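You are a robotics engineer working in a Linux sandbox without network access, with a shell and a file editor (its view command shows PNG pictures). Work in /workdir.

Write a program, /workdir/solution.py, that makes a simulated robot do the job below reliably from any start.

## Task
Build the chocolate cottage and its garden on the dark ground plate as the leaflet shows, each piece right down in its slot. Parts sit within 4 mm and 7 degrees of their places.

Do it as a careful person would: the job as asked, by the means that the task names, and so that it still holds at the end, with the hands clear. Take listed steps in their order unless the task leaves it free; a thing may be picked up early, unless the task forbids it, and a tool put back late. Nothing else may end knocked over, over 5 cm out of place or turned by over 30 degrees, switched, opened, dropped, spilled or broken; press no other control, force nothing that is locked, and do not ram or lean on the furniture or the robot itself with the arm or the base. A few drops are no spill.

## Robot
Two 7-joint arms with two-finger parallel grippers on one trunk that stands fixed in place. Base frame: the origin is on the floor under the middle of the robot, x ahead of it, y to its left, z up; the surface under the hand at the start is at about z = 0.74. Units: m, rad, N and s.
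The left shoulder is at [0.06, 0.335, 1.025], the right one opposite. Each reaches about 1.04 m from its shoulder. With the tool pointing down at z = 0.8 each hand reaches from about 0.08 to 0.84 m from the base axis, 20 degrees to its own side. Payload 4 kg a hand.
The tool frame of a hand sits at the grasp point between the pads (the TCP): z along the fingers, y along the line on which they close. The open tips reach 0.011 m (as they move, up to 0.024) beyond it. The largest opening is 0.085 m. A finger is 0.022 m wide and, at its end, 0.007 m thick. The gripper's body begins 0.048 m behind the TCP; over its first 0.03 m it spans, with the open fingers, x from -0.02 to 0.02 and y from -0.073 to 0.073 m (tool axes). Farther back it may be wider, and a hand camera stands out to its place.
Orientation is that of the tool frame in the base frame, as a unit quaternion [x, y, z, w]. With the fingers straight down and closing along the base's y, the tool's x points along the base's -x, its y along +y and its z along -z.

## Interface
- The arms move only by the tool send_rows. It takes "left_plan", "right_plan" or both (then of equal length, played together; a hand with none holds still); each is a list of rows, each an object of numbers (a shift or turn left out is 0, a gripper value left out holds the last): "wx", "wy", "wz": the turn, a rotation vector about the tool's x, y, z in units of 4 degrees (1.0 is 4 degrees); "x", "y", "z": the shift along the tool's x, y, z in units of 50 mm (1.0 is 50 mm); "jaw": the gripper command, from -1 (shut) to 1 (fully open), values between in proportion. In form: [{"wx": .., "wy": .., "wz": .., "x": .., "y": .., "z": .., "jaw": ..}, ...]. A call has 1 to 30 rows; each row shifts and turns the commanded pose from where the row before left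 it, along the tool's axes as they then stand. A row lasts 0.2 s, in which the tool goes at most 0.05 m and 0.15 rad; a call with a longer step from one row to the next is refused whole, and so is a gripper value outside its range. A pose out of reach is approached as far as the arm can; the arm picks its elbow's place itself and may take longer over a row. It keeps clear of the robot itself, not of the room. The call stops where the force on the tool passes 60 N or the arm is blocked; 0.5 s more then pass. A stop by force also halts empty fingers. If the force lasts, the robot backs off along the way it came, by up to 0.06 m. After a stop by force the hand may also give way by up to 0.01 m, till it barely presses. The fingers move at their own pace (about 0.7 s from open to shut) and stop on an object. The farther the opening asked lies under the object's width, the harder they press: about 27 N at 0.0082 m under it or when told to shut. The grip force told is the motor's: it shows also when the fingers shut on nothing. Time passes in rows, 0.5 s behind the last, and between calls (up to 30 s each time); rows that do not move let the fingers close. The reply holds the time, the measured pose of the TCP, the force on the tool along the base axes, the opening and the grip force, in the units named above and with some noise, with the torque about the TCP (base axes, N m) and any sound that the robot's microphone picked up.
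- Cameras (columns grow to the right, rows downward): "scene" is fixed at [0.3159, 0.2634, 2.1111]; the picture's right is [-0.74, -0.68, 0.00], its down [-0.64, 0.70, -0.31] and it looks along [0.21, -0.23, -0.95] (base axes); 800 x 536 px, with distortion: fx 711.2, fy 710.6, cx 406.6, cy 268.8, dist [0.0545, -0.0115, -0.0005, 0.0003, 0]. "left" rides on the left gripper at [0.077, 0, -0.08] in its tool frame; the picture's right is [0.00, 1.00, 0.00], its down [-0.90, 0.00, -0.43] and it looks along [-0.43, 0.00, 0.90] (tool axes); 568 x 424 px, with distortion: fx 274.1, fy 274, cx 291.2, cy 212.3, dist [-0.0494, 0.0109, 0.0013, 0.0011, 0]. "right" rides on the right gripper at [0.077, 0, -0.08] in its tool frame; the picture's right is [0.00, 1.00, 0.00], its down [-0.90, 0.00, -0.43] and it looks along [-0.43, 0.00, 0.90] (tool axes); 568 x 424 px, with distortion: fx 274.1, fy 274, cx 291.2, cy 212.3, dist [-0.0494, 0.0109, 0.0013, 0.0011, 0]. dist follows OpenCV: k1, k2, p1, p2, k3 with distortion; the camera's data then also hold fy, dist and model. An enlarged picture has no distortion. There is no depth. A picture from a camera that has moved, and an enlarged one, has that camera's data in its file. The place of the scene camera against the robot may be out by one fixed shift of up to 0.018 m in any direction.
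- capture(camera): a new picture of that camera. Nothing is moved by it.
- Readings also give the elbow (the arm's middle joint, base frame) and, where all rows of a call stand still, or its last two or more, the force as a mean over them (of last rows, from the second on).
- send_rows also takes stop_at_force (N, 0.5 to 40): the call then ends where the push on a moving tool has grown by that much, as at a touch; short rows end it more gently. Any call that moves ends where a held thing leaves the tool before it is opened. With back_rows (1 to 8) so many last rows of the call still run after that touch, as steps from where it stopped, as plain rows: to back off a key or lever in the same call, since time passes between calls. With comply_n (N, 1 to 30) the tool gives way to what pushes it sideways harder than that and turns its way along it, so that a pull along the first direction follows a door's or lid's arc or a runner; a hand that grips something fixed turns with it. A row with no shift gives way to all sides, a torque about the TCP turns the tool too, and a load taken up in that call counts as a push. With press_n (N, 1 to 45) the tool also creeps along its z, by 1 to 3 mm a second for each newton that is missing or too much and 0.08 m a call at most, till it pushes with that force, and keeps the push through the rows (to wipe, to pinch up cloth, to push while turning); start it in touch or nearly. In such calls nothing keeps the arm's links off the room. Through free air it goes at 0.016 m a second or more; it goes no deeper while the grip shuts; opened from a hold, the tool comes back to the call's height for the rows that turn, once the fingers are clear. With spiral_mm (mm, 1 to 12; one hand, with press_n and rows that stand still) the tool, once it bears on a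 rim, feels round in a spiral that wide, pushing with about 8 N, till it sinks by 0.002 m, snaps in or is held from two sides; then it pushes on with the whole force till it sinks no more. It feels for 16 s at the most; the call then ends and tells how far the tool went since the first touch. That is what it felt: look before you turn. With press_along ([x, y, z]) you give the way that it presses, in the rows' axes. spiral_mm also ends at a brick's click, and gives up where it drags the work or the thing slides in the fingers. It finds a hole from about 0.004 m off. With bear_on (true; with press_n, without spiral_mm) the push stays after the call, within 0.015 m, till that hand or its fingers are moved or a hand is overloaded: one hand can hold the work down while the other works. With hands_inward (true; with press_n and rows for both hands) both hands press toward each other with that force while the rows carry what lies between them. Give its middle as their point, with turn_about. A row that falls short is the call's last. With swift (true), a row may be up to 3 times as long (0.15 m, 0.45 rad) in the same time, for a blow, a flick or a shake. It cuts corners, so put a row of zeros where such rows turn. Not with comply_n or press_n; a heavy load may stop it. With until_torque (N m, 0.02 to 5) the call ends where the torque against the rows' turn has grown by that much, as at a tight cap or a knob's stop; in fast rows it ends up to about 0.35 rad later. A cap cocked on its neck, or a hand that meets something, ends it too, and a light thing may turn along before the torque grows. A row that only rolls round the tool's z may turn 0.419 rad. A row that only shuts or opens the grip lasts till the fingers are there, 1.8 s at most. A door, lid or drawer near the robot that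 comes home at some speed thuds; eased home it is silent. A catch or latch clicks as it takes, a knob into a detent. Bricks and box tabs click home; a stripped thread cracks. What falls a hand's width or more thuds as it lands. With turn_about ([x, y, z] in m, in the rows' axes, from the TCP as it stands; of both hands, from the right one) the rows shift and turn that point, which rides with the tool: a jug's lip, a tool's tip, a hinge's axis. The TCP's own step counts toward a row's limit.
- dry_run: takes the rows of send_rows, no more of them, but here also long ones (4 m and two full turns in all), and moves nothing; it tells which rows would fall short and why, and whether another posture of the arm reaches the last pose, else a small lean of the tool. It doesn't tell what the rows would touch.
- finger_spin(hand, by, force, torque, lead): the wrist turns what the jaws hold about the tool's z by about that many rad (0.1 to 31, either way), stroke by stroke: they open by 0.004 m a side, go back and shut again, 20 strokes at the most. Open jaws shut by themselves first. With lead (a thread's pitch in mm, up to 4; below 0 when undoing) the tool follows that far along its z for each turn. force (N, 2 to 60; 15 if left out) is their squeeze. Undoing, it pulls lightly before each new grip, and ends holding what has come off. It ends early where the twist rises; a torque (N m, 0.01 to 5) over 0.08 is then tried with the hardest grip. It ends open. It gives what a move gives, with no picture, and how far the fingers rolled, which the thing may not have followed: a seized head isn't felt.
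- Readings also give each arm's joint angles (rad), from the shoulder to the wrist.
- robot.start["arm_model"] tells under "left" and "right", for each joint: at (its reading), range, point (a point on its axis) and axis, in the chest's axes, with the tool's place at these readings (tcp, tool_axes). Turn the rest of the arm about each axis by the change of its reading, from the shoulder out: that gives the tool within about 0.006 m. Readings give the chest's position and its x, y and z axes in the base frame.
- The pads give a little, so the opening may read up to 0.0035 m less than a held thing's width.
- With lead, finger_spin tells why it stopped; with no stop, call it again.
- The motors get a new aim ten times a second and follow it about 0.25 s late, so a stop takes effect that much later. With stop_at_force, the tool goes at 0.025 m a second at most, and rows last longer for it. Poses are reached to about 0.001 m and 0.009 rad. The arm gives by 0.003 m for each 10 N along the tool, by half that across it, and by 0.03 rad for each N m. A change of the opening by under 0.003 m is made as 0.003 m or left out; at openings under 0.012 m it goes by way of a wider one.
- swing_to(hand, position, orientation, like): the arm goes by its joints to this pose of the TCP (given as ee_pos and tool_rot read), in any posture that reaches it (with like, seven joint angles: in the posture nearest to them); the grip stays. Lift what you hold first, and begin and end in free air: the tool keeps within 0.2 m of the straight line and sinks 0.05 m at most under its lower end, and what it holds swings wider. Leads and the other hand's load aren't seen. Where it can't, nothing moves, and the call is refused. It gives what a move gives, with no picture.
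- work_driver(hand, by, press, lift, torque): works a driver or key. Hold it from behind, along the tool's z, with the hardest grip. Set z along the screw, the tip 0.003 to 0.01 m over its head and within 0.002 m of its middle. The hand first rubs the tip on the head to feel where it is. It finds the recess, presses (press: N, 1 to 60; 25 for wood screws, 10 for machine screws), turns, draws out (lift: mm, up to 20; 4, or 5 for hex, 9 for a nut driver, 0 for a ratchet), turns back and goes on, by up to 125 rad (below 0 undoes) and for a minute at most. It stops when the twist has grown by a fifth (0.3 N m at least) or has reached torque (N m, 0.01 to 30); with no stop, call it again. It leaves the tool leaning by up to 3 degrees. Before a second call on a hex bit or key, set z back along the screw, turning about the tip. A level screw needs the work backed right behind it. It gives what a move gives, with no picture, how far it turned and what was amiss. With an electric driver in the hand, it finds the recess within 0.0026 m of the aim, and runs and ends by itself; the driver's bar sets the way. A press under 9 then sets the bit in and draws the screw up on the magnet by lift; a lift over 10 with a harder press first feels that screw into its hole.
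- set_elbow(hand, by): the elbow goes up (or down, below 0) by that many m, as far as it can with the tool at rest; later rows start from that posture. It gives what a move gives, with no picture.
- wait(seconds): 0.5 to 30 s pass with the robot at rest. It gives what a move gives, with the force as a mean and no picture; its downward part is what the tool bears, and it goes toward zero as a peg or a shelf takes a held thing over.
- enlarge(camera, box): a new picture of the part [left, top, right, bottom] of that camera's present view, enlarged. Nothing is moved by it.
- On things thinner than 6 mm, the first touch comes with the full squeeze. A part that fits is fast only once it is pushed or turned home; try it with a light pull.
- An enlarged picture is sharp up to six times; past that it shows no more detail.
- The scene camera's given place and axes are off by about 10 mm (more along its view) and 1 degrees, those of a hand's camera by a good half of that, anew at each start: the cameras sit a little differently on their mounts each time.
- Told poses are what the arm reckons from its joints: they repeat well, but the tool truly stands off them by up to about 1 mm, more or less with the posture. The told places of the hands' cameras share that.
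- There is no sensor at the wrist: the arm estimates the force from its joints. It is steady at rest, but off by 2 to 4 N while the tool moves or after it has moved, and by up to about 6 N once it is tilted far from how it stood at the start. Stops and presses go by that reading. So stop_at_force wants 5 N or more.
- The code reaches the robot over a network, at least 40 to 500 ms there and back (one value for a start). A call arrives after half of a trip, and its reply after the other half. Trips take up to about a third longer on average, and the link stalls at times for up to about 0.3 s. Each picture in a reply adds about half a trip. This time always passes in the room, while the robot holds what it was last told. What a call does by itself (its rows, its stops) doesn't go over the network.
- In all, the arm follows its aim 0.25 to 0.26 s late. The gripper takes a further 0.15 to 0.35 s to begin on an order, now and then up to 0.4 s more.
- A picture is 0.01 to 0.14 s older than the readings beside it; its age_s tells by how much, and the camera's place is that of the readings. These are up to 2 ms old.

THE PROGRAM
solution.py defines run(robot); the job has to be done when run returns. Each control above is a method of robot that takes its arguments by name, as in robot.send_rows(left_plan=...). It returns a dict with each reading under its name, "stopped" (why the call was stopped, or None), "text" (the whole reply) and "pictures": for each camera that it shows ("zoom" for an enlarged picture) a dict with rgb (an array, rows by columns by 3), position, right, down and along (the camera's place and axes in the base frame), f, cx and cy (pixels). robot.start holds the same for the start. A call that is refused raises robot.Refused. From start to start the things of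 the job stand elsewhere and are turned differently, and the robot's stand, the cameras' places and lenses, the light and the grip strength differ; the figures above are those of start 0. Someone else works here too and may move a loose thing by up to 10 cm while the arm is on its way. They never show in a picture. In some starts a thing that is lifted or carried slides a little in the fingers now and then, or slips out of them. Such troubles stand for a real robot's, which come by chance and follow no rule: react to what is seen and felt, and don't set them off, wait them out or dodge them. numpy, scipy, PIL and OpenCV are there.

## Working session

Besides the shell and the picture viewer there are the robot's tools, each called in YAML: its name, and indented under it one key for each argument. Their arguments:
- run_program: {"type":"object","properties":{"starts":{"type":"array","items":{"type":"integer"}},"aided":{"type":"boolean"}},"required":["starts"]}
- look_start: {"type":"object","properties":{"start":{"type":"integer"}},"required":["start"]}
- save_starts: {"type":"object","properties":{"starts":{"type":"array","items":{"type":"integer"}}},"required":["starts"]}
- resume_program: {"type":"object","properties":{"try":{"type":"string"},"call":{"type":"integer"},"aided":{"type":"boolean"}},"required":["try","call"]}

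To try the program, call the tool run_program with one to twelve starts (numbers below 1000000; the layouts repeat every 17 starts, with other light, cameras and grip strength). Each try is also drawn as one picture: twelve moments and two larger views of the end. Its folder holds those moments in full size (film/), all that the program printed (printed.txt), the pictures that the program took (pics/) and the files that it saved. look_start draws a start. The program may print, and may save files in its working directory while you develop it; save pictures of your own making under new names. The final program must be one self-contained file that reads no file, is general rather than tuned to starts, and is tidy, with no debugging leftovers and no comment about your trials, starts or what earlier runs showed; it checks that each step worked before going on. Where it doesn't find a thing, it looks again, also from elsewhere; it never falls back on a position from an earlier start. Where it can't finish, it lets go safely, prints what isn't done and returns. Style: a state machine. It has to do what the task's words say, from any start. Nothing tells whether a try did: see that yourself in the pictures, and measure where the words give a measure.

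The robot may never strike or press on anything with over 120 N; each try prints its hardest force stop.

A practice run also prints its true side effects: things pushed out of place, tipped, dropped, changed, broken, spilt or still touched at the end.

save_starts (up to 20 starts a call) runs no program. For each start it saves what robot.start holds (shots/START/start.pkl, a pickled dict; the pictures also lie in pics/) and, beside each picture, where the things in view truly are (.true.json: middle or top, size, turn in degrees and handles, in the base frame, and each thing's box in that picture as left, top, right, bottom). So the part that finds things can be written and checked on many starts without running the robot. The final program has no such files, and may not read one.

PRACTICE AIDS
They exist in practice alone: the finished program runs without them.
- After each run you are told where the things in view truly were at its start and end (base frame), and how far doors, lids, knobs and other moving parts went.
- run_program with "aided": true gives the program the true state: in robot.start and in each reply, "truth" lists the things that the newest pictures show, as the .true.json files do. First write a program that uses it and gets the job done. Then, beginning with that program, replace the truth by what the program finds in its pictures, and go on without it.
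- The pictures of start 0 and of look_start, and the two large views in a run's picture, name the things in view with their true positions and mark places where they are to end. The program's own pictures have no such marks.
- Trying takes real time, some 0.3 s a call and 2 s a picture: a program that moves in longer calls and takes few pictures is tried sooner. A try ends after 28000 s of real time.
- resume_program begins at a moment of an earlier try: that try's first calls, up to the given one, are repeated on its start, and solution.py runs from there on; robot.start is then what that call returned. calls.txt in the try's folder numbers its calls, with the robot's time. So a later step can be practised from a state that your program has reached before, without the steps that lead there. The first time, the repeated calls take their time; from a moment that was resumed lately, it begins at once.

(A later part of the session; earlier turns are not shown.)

```bash
cd /workdir; wc -l src/*.py; cat build.py; cat /tmp/stop.py; cat dev_inject.py; cat dev_log.py
```

```text
   300 src/a_geometry.py
   267 src/b_parts.py
    95 src/c_arm.py
   212 src/d_vision.py
   102 src/d_vision2.py
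    93 src/d_vision3.py
   217 src/e_rig.py
   254 src/f_plan.py
   107 src/f_plan2.py
   149 src/g_route.py
   365 src/h_cell.py
   374 src/i_job.py
  2535 total
"""build.py [extra files...]: concatenates src/*.py (+ dev trailers) into solution.py"""
import sys,glob
text=''.join(open(f).read() for f in sorted(glob.glob('/workdir/src/*.py')))
for f in sys.argv[1:]: text+='\n\n'+open(f).read()
open('/workdir/solution.py','w').write(text); print(len(text.splitlines()),'lines')
STOP_AT = lambda job: job.tries > 12
INJECT["steps"] = ["chimney", "door", "right roof", "left roof", "chimney top", "wafer roll", "toadstool stalk", "lower tree half", "toadstool hat", "upper tree half", "middle fence", "left fence", "right fence"]
_inj0 = Arm.grip
def _inj_grip2(self, piece, way):
    first = _D["job"].step.name not in INJECT["done"]
    _inj0(self, piece, way)
    if first and INJECT["rng"].random() > 0.4: INJECT["due"] = None
Arm.grip = _inj_grip2
# ---- development trailer: lets pieces fall on purpose, to practise the recovery
INJECT = dict(share=0.4, steps=None, done=set(), due=None, rng=None)
_grip, _move = Arm.grip, Arm.move
def _inj_grip(self, piece, way):
    INJECT["due"] = None
    _grip(self, piece, way)
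    rng = INJECT["rng"] = INJECT["rng"] or np.random.default_rng(int(abs(self.rig.robot.start["pictures"]["left"]["f"]) * 1e4) if "left" in self.rig.robot.start.get("pictures", {}) else 1)
    name = _D["job"].step.name
    if name not in INJECT["done"] and (name in INJECT["steps"] if INJECT["steps"] else rng.random() < INJECT["share"]):
        INJECT["due"] = int(rng.integers(1, 6))
    INJECT["done"].add(name)
def _inj_move(self, control, **a):
    r = _move(self, control, **a)
    rows = a.get(self.hand + "_plan", [{}])
    if self.load and INJECT["due"] and "jaw" not in rows[0] and _D["job"].state in (State.PICK, State.CARRY, State.HAND_OVER, State.SET_DOWN):
        INJECT["due"] -= 1
        if not INJECT["due"]:
            log("  INJECT", _pose_text(self.load))
            way = INJECT["rng"].normal(0, 0.12, 3) * (1, 1, 0) * (self.load.corners[:, 2].min() > 0.8) + Z * 0.1
            x, y, z = map(float, self.tool[:3, :3].T @ way)
            self.rig.call("send_rows", **{self.hand + "_plan": [dict(x=x, y=y, z=z, jaw=min(1, 2 * (self.width + 0.008) / FULL_OPENING - 1))] * 4})
            self.rig.call("wait", seconds=1)
            self.asked = -1; held, self.load = self.load, None
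            self.set_jaws(FULL_OPENING); self.go(raised(self.tool, 0.05)); self.load = held; self.stand_at(self.tool)
            raise Setback(f"the {held.kind.name} was let fall")
    return r
Arm.grip, Arm.move = _inj_grip, _inj_move
# ---- development trailer: logs, state pickles
import pickle, time, io, base64, traceback, os
np.set_printoptions(precision=2, suppress=True, linewidth=200)
_KINDS = {k.name: k for k in list(globals().values()) if isinstance(k, Kind)}
_SHAPES = {**{k.name: k.shape for k in _KINDS.values()}, "table": TABLE}
_STEPS = leaflet_steps()
_D = dict(calls=0, pics=0, states=0, replies=[], robot=None, out=None, t=0.0, save=True)
STOP_AT, RESUME = None, None


def log(*a):
    line_ = " ".join(str(v) for v in a)
    if _D["out"]:
        _D["out"].write(line_ + "\n"); _D["out"].flush()
    else:
        print(line_)


class _Pk(pickle.Pickler):
    def persistent_id(self, o):
        if isinstance(o, Kind): return ("kind", o.name)
        if isinstance(o, Step): return ("step", o.name)
        if isinstance(o, State): return ("state", o.name)
        if isinstance(o, Shape): return ("shape", [n for n, s in _SHAPES.items() if s is o][0])
        if isinstance(o, type) and o.__name__ in globals() and globals()[o.__name__] is o and o.__module__ == Job.__module__: return ("class", o.__name__)
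        if o is _D["robot"]: return ("robot", 0)
        if isinstance(o, np.ndarray) and o.ndim == 3 and o.size > 100000: return ("none", 0)


class _Un(pickle.Unpickler):
    def persistent_load(self, p):
        k, n = p
        return dict(kind=lambda: _KINDS[n], shape=lambda: _SHAPES[n], robot=lambda: _D["robot"], none=lambda: None, state=lambda: State[n],
                    step=lambda: [s for s in _STEPS if s.name == n][0], **{"class": lambda: globals()[n]})[k]()


def _dumps(o):
    f = io.BytesIO(); _Pk(f).dump(o); return f.getvalue()


def _loads(b):
    return _Un(io.BytesIO(b)).load()


_call = Rig.call
def _logged_call(self, control, **a):
    try:
        r = _call(self, control, **a)
    except Refusal as e:
        log("   REFUSED", str(e)[:230]); _D["replies"].append((control, str(e))); raise
    _D["calls"] += 1
    slim = {k: v for k, v in r.items() if k != "pictures"}
    slim["pictures"] = {c: {**{k: v for k, v in p.items() if k != "rgb"}, "index": _D["pics"]} for c, p in r.get("pictures", {}).items()}
    _D["pics"] += len(slim["pictures"]); _D["replies"].append((control, slim)); _D["t"] = r.get("time_s", _D["t"])
    if "truth" in r and r["truth"]: _D["truth"] = r["truth"]
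    if control in ("send_rows", "swing_to"):
        h = a.get("hand") or ("left" if "left_plan" in a else "right"); rows = a.get(h + "_plan", [])
        snd = [l for l in r["text"].splitlines() if "sound" in l.lower() or "heard" in l.lower()]
        log(f"   {_D['calls']} {control[:5]} {h[0]} n{len(rows)}", "jaw" if rows and "jaw" in rows[0] else "", np.array(r[h + "_ee_pos"]) * 1000, "F", np.round(r[h + "_force"]), "open", round(r[h + "_opening"] * 1000, 1),
            r[h + "_gripper_force"], "t", round(_D["t"]), ("STOP " + str(r["stopped"])[:150]) if r["stopped"] else "", *snd,
            ("dq %.2f" % np.abs(np.array(r[h + "_joint angles"]) - a["like"]).max()) if "like" in a else "")
    return r
Rig.call = _logged_call

_agreement = agreement
def agreement(views, traced):
    r = _agreement(views, traced)
    if not (_D.get("quiet") and r[0] > 0.7): log(f"      agree {traced[0].kind.name} {r[0]:.2f} n{r[1]} pic{_D['pics']}", *[np.round(v.station.change / np.repeat([MM, DEG], 3), 1) for v in views if len(traced) > 1 or not traced[0].kind.pinches])
    if "hook" in _D: _D["hook"](views, traced, r)
    return r

_measure = Job.measure
def _logged_measure(self, wide=False):
    _measure(self, wide)
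    seat, h, stray = self.offset(); p = self.plan.piece; u = np.repeat([MM, DEG], 3)
    log(f"    MEASURE h {h / MM:.1f} stray {stray / MM:.2f} off", untwist(inv(seat) @ p.pose) / u, "inhand", untwist(p.local @ self.plan.place.grip) / u, "plate", untwist(self.cell.plate.pose)[[0, 1, 5]] / u[[0, 1, 5]])
Job.measure = _logged_measure


def _pose_text(t):
    T = t.pose
    return f"{t.kind.name} {np.round(t.middle * 1000, 1)} yaw {np.degrees(np.arctan2(T[1, 0], T[0, 0])):.1f} tilt {np.degrees(np.arccos(np.clip(T[2, 2], -1, 1))):.1f}"


def _wrap(state):
    name = state.name.lower(); method = getattr(Job, name)
    def wrapped(self):
        _D["states"] += 1; n = _D["states"]; t0 = time.process_time()
        if _D["save"]:
            open(f"s{n:03d}.pkl", "wb").write(_dumps((self, {k: _D[k] for k in ("calls", "pics", "states")}, len(_D["replies"]))))
        log(f"== {n} {state.name} [{self.todo[0].name if self.todo else ''}] call {_D['calls']} t {_D['t']:.0f} cpu {t0:.0f}")
        if STOP_AT and STOP_AT(self): return State.DONE
        try:
            nxt = method(self)
        except Setback as e:
            log("  SETBACK", e); raise
        finally:
            if _D["save"]: pickle.dump(_D["replies"], open("replies.pkl", "wb"))
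        if state is State.SURVEY:
            for t in self.cell.things:
                if t.parent is None or t in self.cell.strays: log("   ", _pose_text(t))
            log("    level", self.cell.level, *[untwist(inv(a.nominal) @ a.mount.local) / np.repeat([MM, DEG], 3) for a in self.cell.arms.values()])
        if state is State.CHOOSE and nxt in (State.LOCATE, State.CARRY, State.HAND_OVER, State.SET_DOWN):
            p = self.plan; d = lambda w: "-" if w is None else "w%.0f tilt %.0f back %.0f rise %.0f" % (w.width / MM, np.degrees(np.arccos(-(w.part @ w.grip)[2, 2])), w.back / MM, w.rise / MM)
            log(f"    PLAN {p.cost:.1f} {p.picker.hand} {d(p.pick)} -> {p.placer.hand} {d(p.place)} {'RELAY %s' % np.round(p.place.part[:2, 3] * 1000) if p.relayed else ''}{'MEET %s' % np.round(p.meeting.part[:3, 3] * 1000) if p.meeting else ''} cpu {time.process_time() - t0:.1f}")
        if state in (State.LOCATE, State.CHECK):
            p = self.plan.piece; log("    AT", _pose_text(p))
            if state is State.CHECK:
                st = self.step
                log("    SEAT", st.name, untwist(inv(p.kind.nearest(self.cell.plate.pose @ st.seat, p.pose)) @ p.pose) / np.repeat([MM, DEG], 3))
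            for t in _D.get("truth", []):
                if np.linalg.norm(np.array(t["centre"]) - p.middle) < 0.012: log("    TRUE", t["name"], np.array(t["centre"]) * 1000, t["yaw"], t["tilt"])
        return nxt
    setattr(Job, name, wrapped)
for _s in State:
    if _s is not State.DONE: _wrap(_s)


def run(robot):
    _D["robot"], _D["out"] = robot, open("log.txt", "w")
    if RESUME:
        job, d, _ = _loads(base64.b64decode(RESUME)); _D.update(calls=d["calls"], states=d["states"] - 1)
        if "left_ee_pos" in robot.start: job.cell.rig.reading = robot.start
    else:
        job = Job(robot); job.steps = _STEPS; job.step = _STEPS[0]
    _D['job'] = job
    try:
        job.run()
    except Exception:
        log(traceback.format_exc()); print(traceback.format_exc()[-900:])
    print("END t", _D["t"], "calls", _D["calls"], "pics", _D["pics"], "cpu", round(time.process_time()))
```

```bash
cd /workdir; cat src/a_geometry.py src/b_parts.py
```

```text
from dataclasses import dataclass
from enum import Enum, auto
from functools import cached_property, lru_cache
from itertools import product

import cv2
import numpy as np
from scipy.ndimage import gaussian_filter, gaussian_filter1d, maximum_filter
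from scipy.spatial import ConvexHull
from scipy.spatial.distance import cdist
from scipy.spatial.transform import Rotation

MM = 0.001
DEG = np.pi / 180
X, Y, Z = np.eye(3)
HANDS = ("left", "right")
OTHER = {"left": "right", "right": "left"}
SIDE = {"left": 1.0, "right": -1.0}


# ---------------------------------------------------------------- poses

def pose(rot=np.eye(3), at=(0, 0, 0)):
    T = np.eye(4)
    T[:3, :3], T[:3, 3] = rot, at
    return T


def spin(vector):
    return cv2.Rodrigues(np.asarray(vector, float))[0]


def turn(axis, degrees):
    return pose(spin(axis * degrees * DEG))


def shift(at):
    return pose(at=at)


def twist(v):
    """The pose of a shift v[:3] and a rotation vector v[3:]."""
    return pose(spin(v[3:]), v[:3])


def untwist(T):
    return np.r_[T[:3, 3], Rotation.from_matrix(T[:3, :3]).as_rotvec()]


def inv(T):
    return np.linalg.inv(T)


def apply(T, points):
    """Many points by one pose, or one point by many poses."""
    return (points @ T[:3, :3].T if T.ndim == 2 else T[:, :3, :3] @ points) + T[..., :3, 3]


def unit(v):
    return v / np.maximum(np.linalg.norm(v, axis=-1, keepdims=True), 1e-12)


def aimed(z, near_x):
    """Axes with z along the first direction and x as near as can be to the second."""
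    z = unit(z)
    y = unit(np.cross(z, near_x))
    return np.c_[np.cross(y, z), y, z]


def gap(A, B):
    """Distance and angle between two poses."""
    v = untwist(inv(A) @ B)
    return np.linalg.norm(v[:3]), np.linalg.norm(v[3:])


def blend(A, B, share):
    v = untwist(inv(A) @ B)
    return A @ twist(v * share)


def line(A, B, pace=0.04, turning=0.1):
    """Poses on the straight way from A to B, without A."""
    distance, angle = gap(A, B)
    count = int(max(distance / pace, angle / turning)) + 1
    return [blend(A, B, (k + 1) / count) for k in range(count)]


def raised(T, height):
    return shift(Z * height) @ T


# ---------------------------------------------------------------- solids

COLOURS = {
    "table": (170, 170, 170), "milk": (94, 64, 47), "dark": (62, 52, 50), "slot": (22, 17, 16),
    "gold": (163, 134, 51), "blue": (124, 167, 191), "cream": (177, 170, 149), "pink": (135, 81, 94),
    "green": (72, 102, 61), "red": (170, 55, 53), "wafer": (170, 136, 81), "black": (26, 27, 27),
    "robot": (170, 172, 175)}
COLOUR_ID = {name: i for i, name in enumerate(COLOURS)}
PALETTE = np.array(list(COLOURS.values()), float)


class Solid:
    """A convex solid of one colour. Only an exact one lends its edges to fits; paint takes no room."""

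    def __init__(self, points_mm, colour, exact=True, paint=False):
        self.points = np.array(points_mm, float) * MM
        self.colour, self.exact, self.paint = COLOUR_ID[colour], exact, paint
        self.low, self.high = self.points.min(0), self.points.max(0)
        hull = ConvexHull(self.points)
        same = np.abs(hull.equations[:, None] - hull.equations[None]).max(2) < 1e-6
        first, face = np.unique(same.argmax(1), return_inverse=True)
        self.planes = hull.equations[first]
        self.triangles, self.normals = self.points[hull.simplices], hull.equations[:, :3]
        edges = []
        for i, (corners, beside) in enumerate(zip(hull.simplices, hull.neighbors)):
            for k, j in enumerate(beside):
                if j > i and face[i] != face[j]:
                    a, b = self.points[np.delete(corners, k)]
                    edges.append([a, b, self.planes[face[i], :3], self.planes[face[j], :3]])
        self.edges = np.array(edges)

    def skin(self, step):
        """Points spread over the surface."""
        out = []
        for a, b, c in self.triangles:
            n = int(np.ceil(max(np.linalg.norm([b - a, c - a, c - b], axis=1)) / step))
            i, j = np.nonzero(np.add.outer(np.arange(n + 1), np.arange(n + 1)) <= n)
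            out.append(a + np.outer(i / n, b - a) + np.outer(j / n, c - a))
        out = np.vstack(out)
        keep = np.unique(np.round(out / (0.8 * step)), axis=0, return_index=True)[1]
        return np.vstack([self.points, out[keep]])


def box(x, y, z, colour, **kind):
    return Solid(list(product(x, y, z)), colour, **kind)


def plank(outline, half, colour, **kind):
    """An outline in x and z, reaching from -half to half in y."""
    return Solid([(x, y, z) for x, z in outline for y in (-half, half)], colour, **kind)


def lathe(profile, colour, sides=24, **kind):
    """A profile of (radius, z), turned about z."""
    angles = np.arange(sides) * 2 * np.pi / sides
    return Solid([(r * np.cos(a), r * np.sin(a), z) for r, z in profile for a in angles], colour, **kind)


def both(outline):
    return [outline, [(-x, z) for x, z in outline]]


def whole(half_outline):
    return half_outline + [(-x, z) for x, z in half_outline]


class Shape:
    """A union of convex solids."""

    def __init__(self, solids):
        self.solids = solids
        self.bulk = [s for s in solids if not s.paint]
        self.corners = np.vstack([s.points for s in solids])
        self.low, self.high = self.corners.min(0), self.corners.max(0)
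        self.middle = (self.low + self.high) / 2
        self.frame = np.array(list(product(*zip(self.low, self.high))))
        self.radius = np.linalg.norm(self.corners - self.middle, axis=1).max()
        self.edges = np.vstack([s.edges for s in solids if s.exact] or [np.zeros((0, 4, 3))])

    @cached_property
    def skin(self):
        return np.vstack([s.skin(np.clip(np.linalg.norm(s.high - s.low) / 9, 4 * MM, 14 * MM)) for s in self.bulk])

    @cached_property
    def speckle(self):
        """Points strewn evenly over the outer surface, with their normals and colours."""
        rng, triangles = np.random.default_rng(0), np.vstack([s.triangles for s in self.solids])
        normals = np.vstack([s.normals for s in self.solids])
        colours = np.concatenate([[s.colour] * len(s.triangles) for s in self.solids])
        areas = np.linalg.norm(np.cross(triangles[:, 1] - triangles[:, 0], triangles[:, 2] - triangles[:, 0]), axis=1)
        chosen = rng.choice(len(areas), 1200, p=areas / areas.sum())
        points = np.einsum("kc,kcx->kx", rng.dirichlet(np.ones(3), len(chosen)), triangles[chosen])
        over = points + 0.01 * MM * normals[chosen]
        outer = np.all([(over @ s.planes[:, :3].T + s.planes[:, 3]).max(1) > 0 for s in self.solids], axis=0)
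        return points[outer], normals[chosen][outer], colours[chosen][outer]

    def distance(self, points, limit):
        """For each point, a lower bound of its distance from the shape (below 0 inside), up to the limit."""
        out = np.full(len(points), limit)
        for s in self.bulk:
            near = np.nonzero(((points > s.low - limit) & (points < s.high + limit)).all(1))[0]
            out[near] = np.minimum(out[near], (points[near] @ s.planes[:, :3].T + s.planes[:, 3]).max(1))
        return out

    def cast(self, origin, rays):
        """Depth, colour and normal at which each ray first meets the shape."""
        depth = np.full(len(rays), np.inf)
        colour, normal = np.zeros(len(rays), int), np.zeros((len(rays), 3))
        to_middle = self.middle - origin
        near = np.nonzero(to_middle @ to_middle - (rays @ to_middle) ** 2 < self.radius ** 2)[0]
        for s in self.solids if len(near) else ():
            rate = rays[near] @ s.planes[:, :3].T
            rate[np.abs(rate) < 1e-12] = 1e-12
            t = -(s.planes[:, :3] @ origin + s.planes[:, 3]) / rate
            entries = np.where(rate < 0, t, -np.inf)
            enter, leave = entries.max(1), np.where(rate > 0, t, np.inf).min(1)
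            hit = (enter < leave) & (enter > 0) & (enter < depth[near])
            depth[near[hit]], colour[near[hit]] = enter[hit], s.colour
            normal[near[hit]] = s.planes[entries[hit].argmax(1), :3]
        return depth, colour, normal


class Frame:
    """A pose that may ride on a parent. Once freed, a fit may shift it along and turn it about its pivot's axes."""

    def __init__(self, local, parent=None):
        self.base, self.parent = local, parent
        self.change, self.pivot, self.spread = np.zeros(6), np.eye(4), None

    @property
    def local(self):
        return self.base @ self.pivot @ twist(self.change) @ inv(self.pivot) if self.change.any() else self.base

    @property
    def pose(self):
        return self.local if self.parent is None else self.parent.pose @ self.local

    @property
    def chain(self):
        return [self] if self.parent is None else self.parent.chain + [self]

    def put(self, T, parent=None):
        self.base, self.parent, self.change = (T if parent is None else inv(parent.pose) @ T), parent, np.zeros(6)

    def free(self, spread, pivot=np.eye(4)):
        self.base, self.change, self.pivot = twist(untwist(self.local)), np.zeros(6), pivot
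        return self.allow(spread)

    def allow(self, spread):
        """How far it may be from where it was freed, in mm and degrees."""
        self.spread = np.maximum(spread, 0.001) * np.repeat([MM, DEG], 3)
        return self


class Thing(Frame):
    """A shape at a pose."""

    def __init__(self, shape, local, parent=None, kind=None):
        super().__init__(local, parent)
        self.shape, self.kind = shape, kind

    @property
    def middle(self):
        return apply(self.pose, self.shape.middle)

    @property
    def corners(self):
        return apply(self.pose, self.shape.corners)

    def loosen(self, spread):
        """Frees it along and about the base's axes through its middle."""
        return self.free(spread, inv(self.pose) @ shift(self.middle))


def cast(things, origin, rays):
    """Depth, colour and normal at which each ray first meets one of the things."""
    depth, colour, normal = np.full(len(rays), np.inf), np.zeros(len(rays), int), np.zeros((len(rays), 3))
    for thing in things:
        T = thing.pose
        rot = T[:3, :3]
        d, c, n = thing.shape.cast((origin - T[:3, 3]) @ rot, rays @ rot)
        nearer = d < depth
        depth[nearer], colour[nearer], normal[nearer] = d[nearer], c[nearer], n[nearer] @ rot.T
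    return depth, colour, normal


def distances(cloud, things, limit):
    """For each point its distance from the things, up to the limit."""
    room, (x, y, z) = np.full(len(cloud), limit), np.ascontiguousarray(cloud.T)
    for thing in things:
        T = thing.pose
        frame = apply(T, thing.shape.frame)
        low, high = frame.min(0) - limit, frame.max(0) + limit
        near = np.nonzero((z < high[2]) & (z > low[2]) & (y < high[1]) & (y > low[1]) & (x < high[0]) & (x > low[0]))[0]
        if len(near):
            room[near] = np.minimum(room[near], thing.shape.distance(apply(inv(T), cloud[near]), limit))
    return room


def swept(points, poses):
    """The points at each of the poses."""
    poses = np.reshape(poses, (-1, 4, 4))
    return points @ poses[:, :3, :3].transpose(0, 2, 1) + poses[:, None, :3, 3]


def clearance(points, poses, things, limit):
    """For each pose of the points, their least distance from the things, up to the limit."""
    cloud = swept(points, poses)
    return distances(cloud.reshape(-1, 3), things, limit).reshape(cloud.shape[:2]).min(1)


# ---------------------------------------------------------------- the kit (mm; z up from each part's foot)

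def standing(x, y, z, degrees=0):
    return shift(np.array([x, y, z]) * MM) @ turn(Z, degrees)


def paint(outline, half, colour="cream"):
    return plank(outline, half + 0.2, colour, paint=True)


def rectangle(x0, x1, z0, z1):
    return [(x0, z0), (x1, z0), (x1, z1), (x0, z1)]


def arc(radius, z, angles):
    return [(radius * np.cos(a * DEG), z + radius * np.sin(a * DEG)) for a in angles]


def foot(half_width, half, top, colour, left=None):
    """The bevelled lower end of a part, which goes into a slot."""
    left = -half_width if left is None else left
    return Solid(list(product((left, half_width), (-half, half), (BEVEL[1], top)))
                 + list(product((left + BEVEL[0], half_width - BEVEL[0]), (BEVEL[0] - half, half - BEVEL[0]), (0,))),
                 colour)


def planks(outlines, half, colour):
    return [plank(outline, half, colour) for outline in outlines]


def gable_shape():
    eaves = both([(38, 54.3), (44.7, 48.7), (53.7, 59.4), (49.6, 62.9), (45.6, 58.1)])
    return Shape([foot(38, 4, 20, "milk"), plank(whole([(38, 20), (38, 64.4), (0, 96.3)]), 4, "milk")]
                 + planks([[(x, z) for x, z in e[:2] + e[4:]] + [(e[0][0], 64.4)] for e in eaves], 4, "milk")
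                 + planks([e[1:] for e in eaves], 4, "milk") + [paint(arc(8, 71.3, range(0, 360, 15)), 4)])


def wall_shape():
    panes = [p for x in (9.8, 19.3) for z in (27, 37.7) for p in both(rectangle(x, x + 8.2, z, z + 9.3))]
    return Shape([foot(30, 4, 20, "milk"), plank(rectangle(-41, 41, 9.6, 63), 4, "milk")] + [paint(p, 4) for p in panes])


def door_shape():
    return Shape([foot(13, 3, 20, "pink"), plank([(-13, 20), (13, 20)] + arc(13, 39, range(0, 181, 15)), 3, "pink"),
                  paint(whole([(0, 33), (5, 39), (0, 45)]), 3)])


def chimney_shape():
    courses = [box((-10.2, 10.2), (-10.2, 10.2), (z, z + 1.3), "milk", paint=True) for z in range(21, 96, 12)]
    body = box((-9.75, 9.75), (-9.75, 9.75), (0, 100.7), "dark")
    return Shape([body, lathe([(4, 99), (4, 108.5), (2.8, 111)], "dark")] + courses)


def tree_shape(slit, top):
    """A tree half with a slit from below or from above."""
    tiers = [[(27.2, 18), (14.5, 44)], [(22, 44), (9.7, 68)]]
    if slit == "below":
        solids = [foot(14, 3, 18, "green", left=3.4), foot(-3.4, 3, 18, "green", left=-14)]
        outlines = both(tiers[0] + [(3.4, 44), (3.4, 18)]) + [whole(tiers[1]), whole([(15.7, 68), (0, top)])]
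    else:
        solids = [foot(14, 3, 18, "green")]
        outlines = ([whole(tiers[0])] + both(tiers[1] + [(3.4, 68), (3.4, 44)])
                    + both([(15.7, 68), (6.6, top), (4.9, top), (3.4, 68)]))
    return Shape(solids + planks(outlines, 3, "green"))


def fence_shape():
    pickets = [[(x - 4.6, 20), (x + 4.6, 20), (x + 4.6, 30.5), (x, 37), (x - 4.6, 30.5)] for x in 9.2 * np.arange(-2, 3)]
    joints = [paint(rectangle(x - 0.5, x + 0.5, 10, 30), 3, "milk") for x in 9.2 * np.arange(-1.5, 2)]
    return Shape([foot(23, 3, 20, "cream")] + planks(pickets, 3, "cream") + joints)


def roof_shape():
    """It lies on its ribs; x points to the iced edge."""
    ribs = [Solid([(x + dx, side * y, z) for dx in (-2.7, 2.7) for side in (1, -1) for y, z in ((40.5, 10), (37, 0))],
                  "dark", exact=False) for x in (-13, 8)]
    return Shape([box((-28.7, 26), (-57.5, 57.5), (10, 17), "dark"), box((26, 29), (-58, 58), (10, 17.5), "cream")] + ribs)


def plate_shape():
    slots = [box((x - w / 2 - 0.25, x + w / 2 + 0.25), (y - d / 2 - 0.25, y + d / 2 + 0.25),
                 (PLATE_TOP - 1, PLATE_TOP + 0.02), "slot", paint=True) for x, y, w, d in PLATE_SLOTS]
    return Shape([box((-132, 132), (-102, 102), (0, 5), "gold", exact=False),
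                  box((-120, 120), (-90, 90), (5, PLATE_TOP - 3), "dark", exact=False),
                  box((-120, 120), (-90, 90), (PLATE_TOP - 3, PLATE_TOP), "dark")] + slots)


@dataclass(eq=False)
class Kind:
    """A kind of thing. A pinch is (axis, width, span along x or y, span along z) of two faces that jaws can take."""
    name: str
    shape: Shape
    pinches: tuple = ()
    turns: int = 2                  # it looks the same after 1 / turns of a turn about z
    squeezes: tuple = ()            # a soft thing is felt for in steps: the jaws are sent so many mm under its width
    rests: tuple = (90,)            # turns about x in which it rests safely on the table, the usual one first
    alike_upside_down: bool = False

    @property
    def soft(self):
        return bool(self.squeezes)

    @property
    def round(self):
        return bool(self.pinches) and self.pinches[0][2] == (0, 0)

    def resting(self, rest, heading, level):
        """Its pose on a surface of this height, with its middle over the origin."""
        T = turn(Z, heading) @ turn(X, rest)
        return shift(np.r_[-apply(T, self.shape.middle)[:2], level - apply(T, self.shape.corners)[:, 2].min()]) @ T

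    def levelled(self, T):
        """A round piece may be taken as rolled so that its pinch lies level."""
        near_x = Z if self.pinches[0][0] is Y else np.cross(Z, T[:3, 2])
        return pose(aimed(T[:3, 2], near_x + 1e-3 * T[:3, 0]), T[:3, 3]) if self.round else T

    @cached_property
    def symmetries(self):
        flips = [np.eye(4)] + [turn(X, 180)] * self.alike_upside_down
        return np.array([turn(Z, k * 360 / self.turns) @ flip for k in range(self.turns) for flip in flips])

    def nearest(self, T, like):
        """Of the poses that look the same as T, the one turned least from the other pose."""
        alike = T @ self.symmetries
        return alike[np.einsum("kij,ij->k", alike[:, :3, :3], like[:3, :3]).argmax()]

    def sits_at(self, T, place):
        """Whether a piece at this pose is right down in that place."""
        place = self.nearest(place, T)
        place = pose(aimed(place[:3, 2], T[:3, 0]), place[:3, 3]) if self.round else place
        error = apply(T, self.shape.middle) - apply(place, self.shape.middle)
        return np.linalg.norm(error) < 3 * MM and error[2] < 2 * MM and gap(place, T)[1] < 5 * DEG


BEVEL = (0.7, 3.0)
PLATE_TOP, SLOT_FLOOR, RACK_FLOOR = 17, 8, 4
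PLATE_SLOTS = [(5, 68, 76, 8), (5, -24, 76, 8), (-29, 22, 8, 60), (39, 22, 8, 60), (5, -34.5, 26, 6), (77, 40, 20, 20),
               (94, -28, 14, 14), (-86, 25, 28, 6), (-86, 25, 6, 28), (-90, -74, 46, 6), (-40, -74, 46, 6), (50, -74, 46, 6)]
ROUND = 24

PLATE = Kind("ground plate", plate_shape(), turns=1, rests=(0,))
HOUSE_RACK = Kind("house rack", Shape([box((-120, 120), (-100, 100), (0, 12), "blue")]), turns=1, rests=(0,))
GARDEN_RACK = Kind("garden rack", Shape([box((-90, 90), (-75, 75), (0, 12), "blue")]), turns=1, rests=(0,))
GABLE = Kind("gable", gable_shape(), ((Y, 8, (-38, 38), (0, 96)), (X, 76, (-4, 4), (3, 48))))
WALL = Kind("side wall", wall_shape(), ((Y, 8, (-41, 41), (0, 63)), (Z, 63, (-29, 29), (-3, 3))))
DOOR = Kind("door", door_shape(), ((Y, 6, (-13, 13), (0, 52)), (X, 26, (-3, 3), (3, 39))))
CHIMNEY = Kind("chimney", chimney_shape(), ((Y, 19.5, (-9, 9), (3, 99)),), turns=4, rests=(0, 90))
ROOF = Kind("roof", roof_shape(), ((X, 57.4, (-57, 57), (10, 17)),), turns=1, rests=(0, 180))
FENCE = Kind("fence", fence_shape(), ((Y, 6, (-23, 23), (0, 37)), (X, 46, (-3, 3), (3, 30))))
LOWER_TREE = Kind("lower tree half", tree_shape("above", 87), ((Y, 6, (-27, 27), (0, 87)), (X, 28, (-3, 3), (3, 17))))
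UPPER_TREE = Kind("upper tree half", tree_shape("below", 101), ((Y, 6, (-27, 27), (0, 101)), (X, 28, (-3, 3), (3, 17))))
STALK = Kind("toadstool stalk", Shape([lathe([(6, 0), (6.7, 3), (6.7, 30), (5.4, 33)], "cream")]),
             ((Y, 13.5, (0, 0), (3, 30)),), ROUND, rests=(0, 90))
POT = Kind("chimney top", Shape([lathe([(9, 0), (8, 15)], "cream"), lathe([(9, 15), (9, 18.2)], "cream"),
                                 lathe([(4.5, 18), (4.5, 18.22)], "slot", paint=True)]),
           ((Y, 17.4, (0, 0), (0, 18)),), ROUND, (-0.2, 0.2, 0.6, 1, 1.4, 1.8), (0, 90, 180))
HAT = Kind("toadstool hat", Shape([lathe([(18, 0), (18.4, 7), (16, 13), (10, 17.5), (3, 19.2)], "red")]),
           ((Y, 36.5, (0, 0), (0, 7.5)),), ROUND, (0.4, 0.8, 1.2, 1.6, 2), (0, 180))
WAFER = Kind("wafer roll", Shape([lathe([(5.5, -55), (5.5, 55)], "wafer")]),
             ((X, 11, (0, 0), (-55, 55)),), 2, (0.8, 1.2), alike_upside_down=True)

RACKS = {HOUSE_RACK: [(GABLE, -55, 25), (GABLE, -55, 75), (WALL, -55, -75), (WALL, -55, -25),
                      (CHIMNEY, 65, 60), (STALK, 65, -10), (DOOR, 65, -75)],
         GARDEN_RACK: [(LOWER_TREE, -40, 50), (UPPER_TREE, 50, 50), (FENCE, -40, -50), (FENCE, -40, 0), (FENCE, 50, 0)]}
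LOOSE = [ROOF, ROOF, WAFER, HAT, POT]


@dataclass(eq=False)
class Step:
    """A piece's seat on the plate. Heights are in mm over that seat."""
    name: str
    kind: Kind
    seat: np.ndarray
    narrows: tuple = (PLATE_TOP - SLOT_FLOOR,)      # heights at which it enters a gap
    let_go: float = 0                               # height at which it is let go
    leeway: float = 1                               # how much wider than a slot that gap is
    slants: tuple = ()                              # poses over which it enters the first gaps, instead of the seat


def leaflet_steps():
    def slot(index, degrees=0):
        return standing(*PLATE_SLOTS[index][:2], SLOT_FLOOR, degrees)

    def wall(name, index):
        """It goes between the gables one shoulder after the other, each with room to spare."""
        slants = [slot(index) @ standing(0, aside, 9.6) @ turn(X, 3.5) @ standing(0, 0, -9.6, 90) for aside in (1.5, -1.5)]
        return Step(name, WALL, slot(index, 90), (64.5, 59, 53, 9), slants=tuple(slants))

    house = standing(5, 22, SLOT_FLOOR)
    eave = standing(45.3, 0, 58.35) @ turn(Y, 40) @ standing(-28.7, 0, -10)
    return [Step("back gable", GABLE, slot(0)), Step("front gable", GABLE, slot(1)), wall("right wall", 3), wall("left wall", 2),
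            Step("chimney", CHIMNEY, slot(5)), Step("door", DOOR, slot(4)),
            Step("right roof", ROOF, house @ eave, (14,), 0.6, 2),
            Step("left roof", ROOF, house @ turn(Z, 180) @ eave, (14,), 0.6, 2),
            Step("chimney top", POT, slot(5) @ standing(0, 0, 100.7), (11,), 0, 2),
            Step("wafer roll", WAFER, house @ standing(0, 0, 101.8) @ turn(X, 90), (10,), 4, 2),
            Step("toadstool stalk", STALK, slot(6)), Step("lower tree half", LOWER_TREE, slot(7)),
            Step("toadstool hat", HAT, slot(6) @ standing(0, 0, 25.1), (8,), 0, 2),
            Step("upper tree half", UPPER_TREE, slot(8, 90), (87, 44, 9)),
            Step("middle fence", FENCE, slot(10)), Step("left fence", FENCE, slot(9)), Step("right fence", FENCE, slot(11))]


# ---------------------------------------------------------------- the hand (mm, in the tool frame)

FULL_OPENING = 85.3 * MM
WRIST_BACK = 0.3094


def tip_reach(opening):
    """How far the fingertips stand beyond the TCP at this opening."""
    return np.sqrt(0.0575 ** 2 - (opening / 2 - 0.0057) ** 2) - 0.033


def rod(a, b, radius, half, side):
    """A link of a finger between two (y, z) joints."""
    ring = [(radius * np.cos(t), radius * np.sin(t)) for t in np.arange(8) * np.pi / 4]
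    return Solid([(x, side * (y + dy), z + dz) for x in (-half, half) for y, z in (a, b) for dy, dz in ring],
                 "black", exact=False)


@lru_cache(maxsize=None)
def hand_shape(opening_mm, margin=4):
    """The hand at this opening; all but the fingers is grown by the margin."""
    w, tip, m = opening_mm / 2, tip_reach(opening_mm * MM) / MM, margin
    driver = (1 - opening_mm * MM / FULL_OPENING) * 0.8
    knuckle = (30.6 + 34 * np.cos(driver), -86 + 34 * np.sin(driver))
    pad = whole([(11, tip - 37.5), (11, tip - 2.5), (8.5, tip)])
    fingers, links = [], []
    for side in (1, -1):
        fingers += [Solid([(x, side * y, z) for x, z in pad for y in (w, w + 7)], "black", exact=False),
                    box((-8, 8), (side * (w + 7), side * (w + 13.5)), (tip - 44, tip - 5.5), "black", exact=False)]
        links += [rod((w + 7.5, tip - 45), (w + 26, tip - 51), 7.5, 14, side),
                  rod((w + 26, tip - 51), knuckle, 8 + m / 2, 14 + m / 2, side),
                  rod((w + 7.5, tip - 45), (13.2, -77.5), 7, 19.5, side)]
    palm = [(x, s * y, z) for x in (-20, 20) for s in (1, -1) for y, z in ((20, -48 + m / 2), (43, -80), (43, -100))]
    camera = [(x, y, z) for y in (-15 - 2 * m, 15 + 2 * m)
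              for x, z in ((62 - m, -93 + m), (87, -82 + 2 * m), (101 + 2 * m, -105), (79, -118 - m), (35, -127), (35, -112))]
    return Shape(fingers + [Solid(camera, "black", exact=False), Solid(palm, "black", exact=False)] + links + [
        box((-55 - m, -30), (-17 - m, 17 + m), (-122, -83 + m), "black", exact=False),
        lathe([(39 + m, -99 + m), (39 + m, -150)], "black", 12, exact=False),
        lathe([(39 + m, -150), (48 + m, -260)], "robot", 12, exact=False),
        box((30, 78 + m), (-47 - m, 47 + m), (-175, -141 + m), "robot", exact=False)])


def pad_middle(opening):
    """The place about which a held piece may turn."""
    return shift(Z * (tip_reach(opening) - 8 * MM))


def sway(shape, local, width):
    """Points, in the tool's frame, of a held piece as it is and as its weight may turn it about the pads."""
    pads = pad_middle(width)
    lever = np.hypot(*apply(inv(pads) @ local, shape.middle)[[0, 2]])
    angles = np.interp(lever, (0.01, 0.025), (12, 55)) * np.linspace(-1, 1, 5)
    points = np.vstack([shape.corners[ConvexHull(shape.corners).vertices], shape.skin[::12]])
    return swept(points, [pads @ turn(Y, angle) @ inv(pads) @ local for angle in angles]).reshape(-1, 3)


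def hand_at(opening):
    return hand_shape(round(min(opening, FULL_OPENING) / MM))


@lru_cache(maxsize=None)
def limb_shape(length_mm):
    return Shape([lathe([(30, -50), (55, -20), (55, length_mm + 20), (30, length_mm + 50)], "robot", 8, exact=False)])
```

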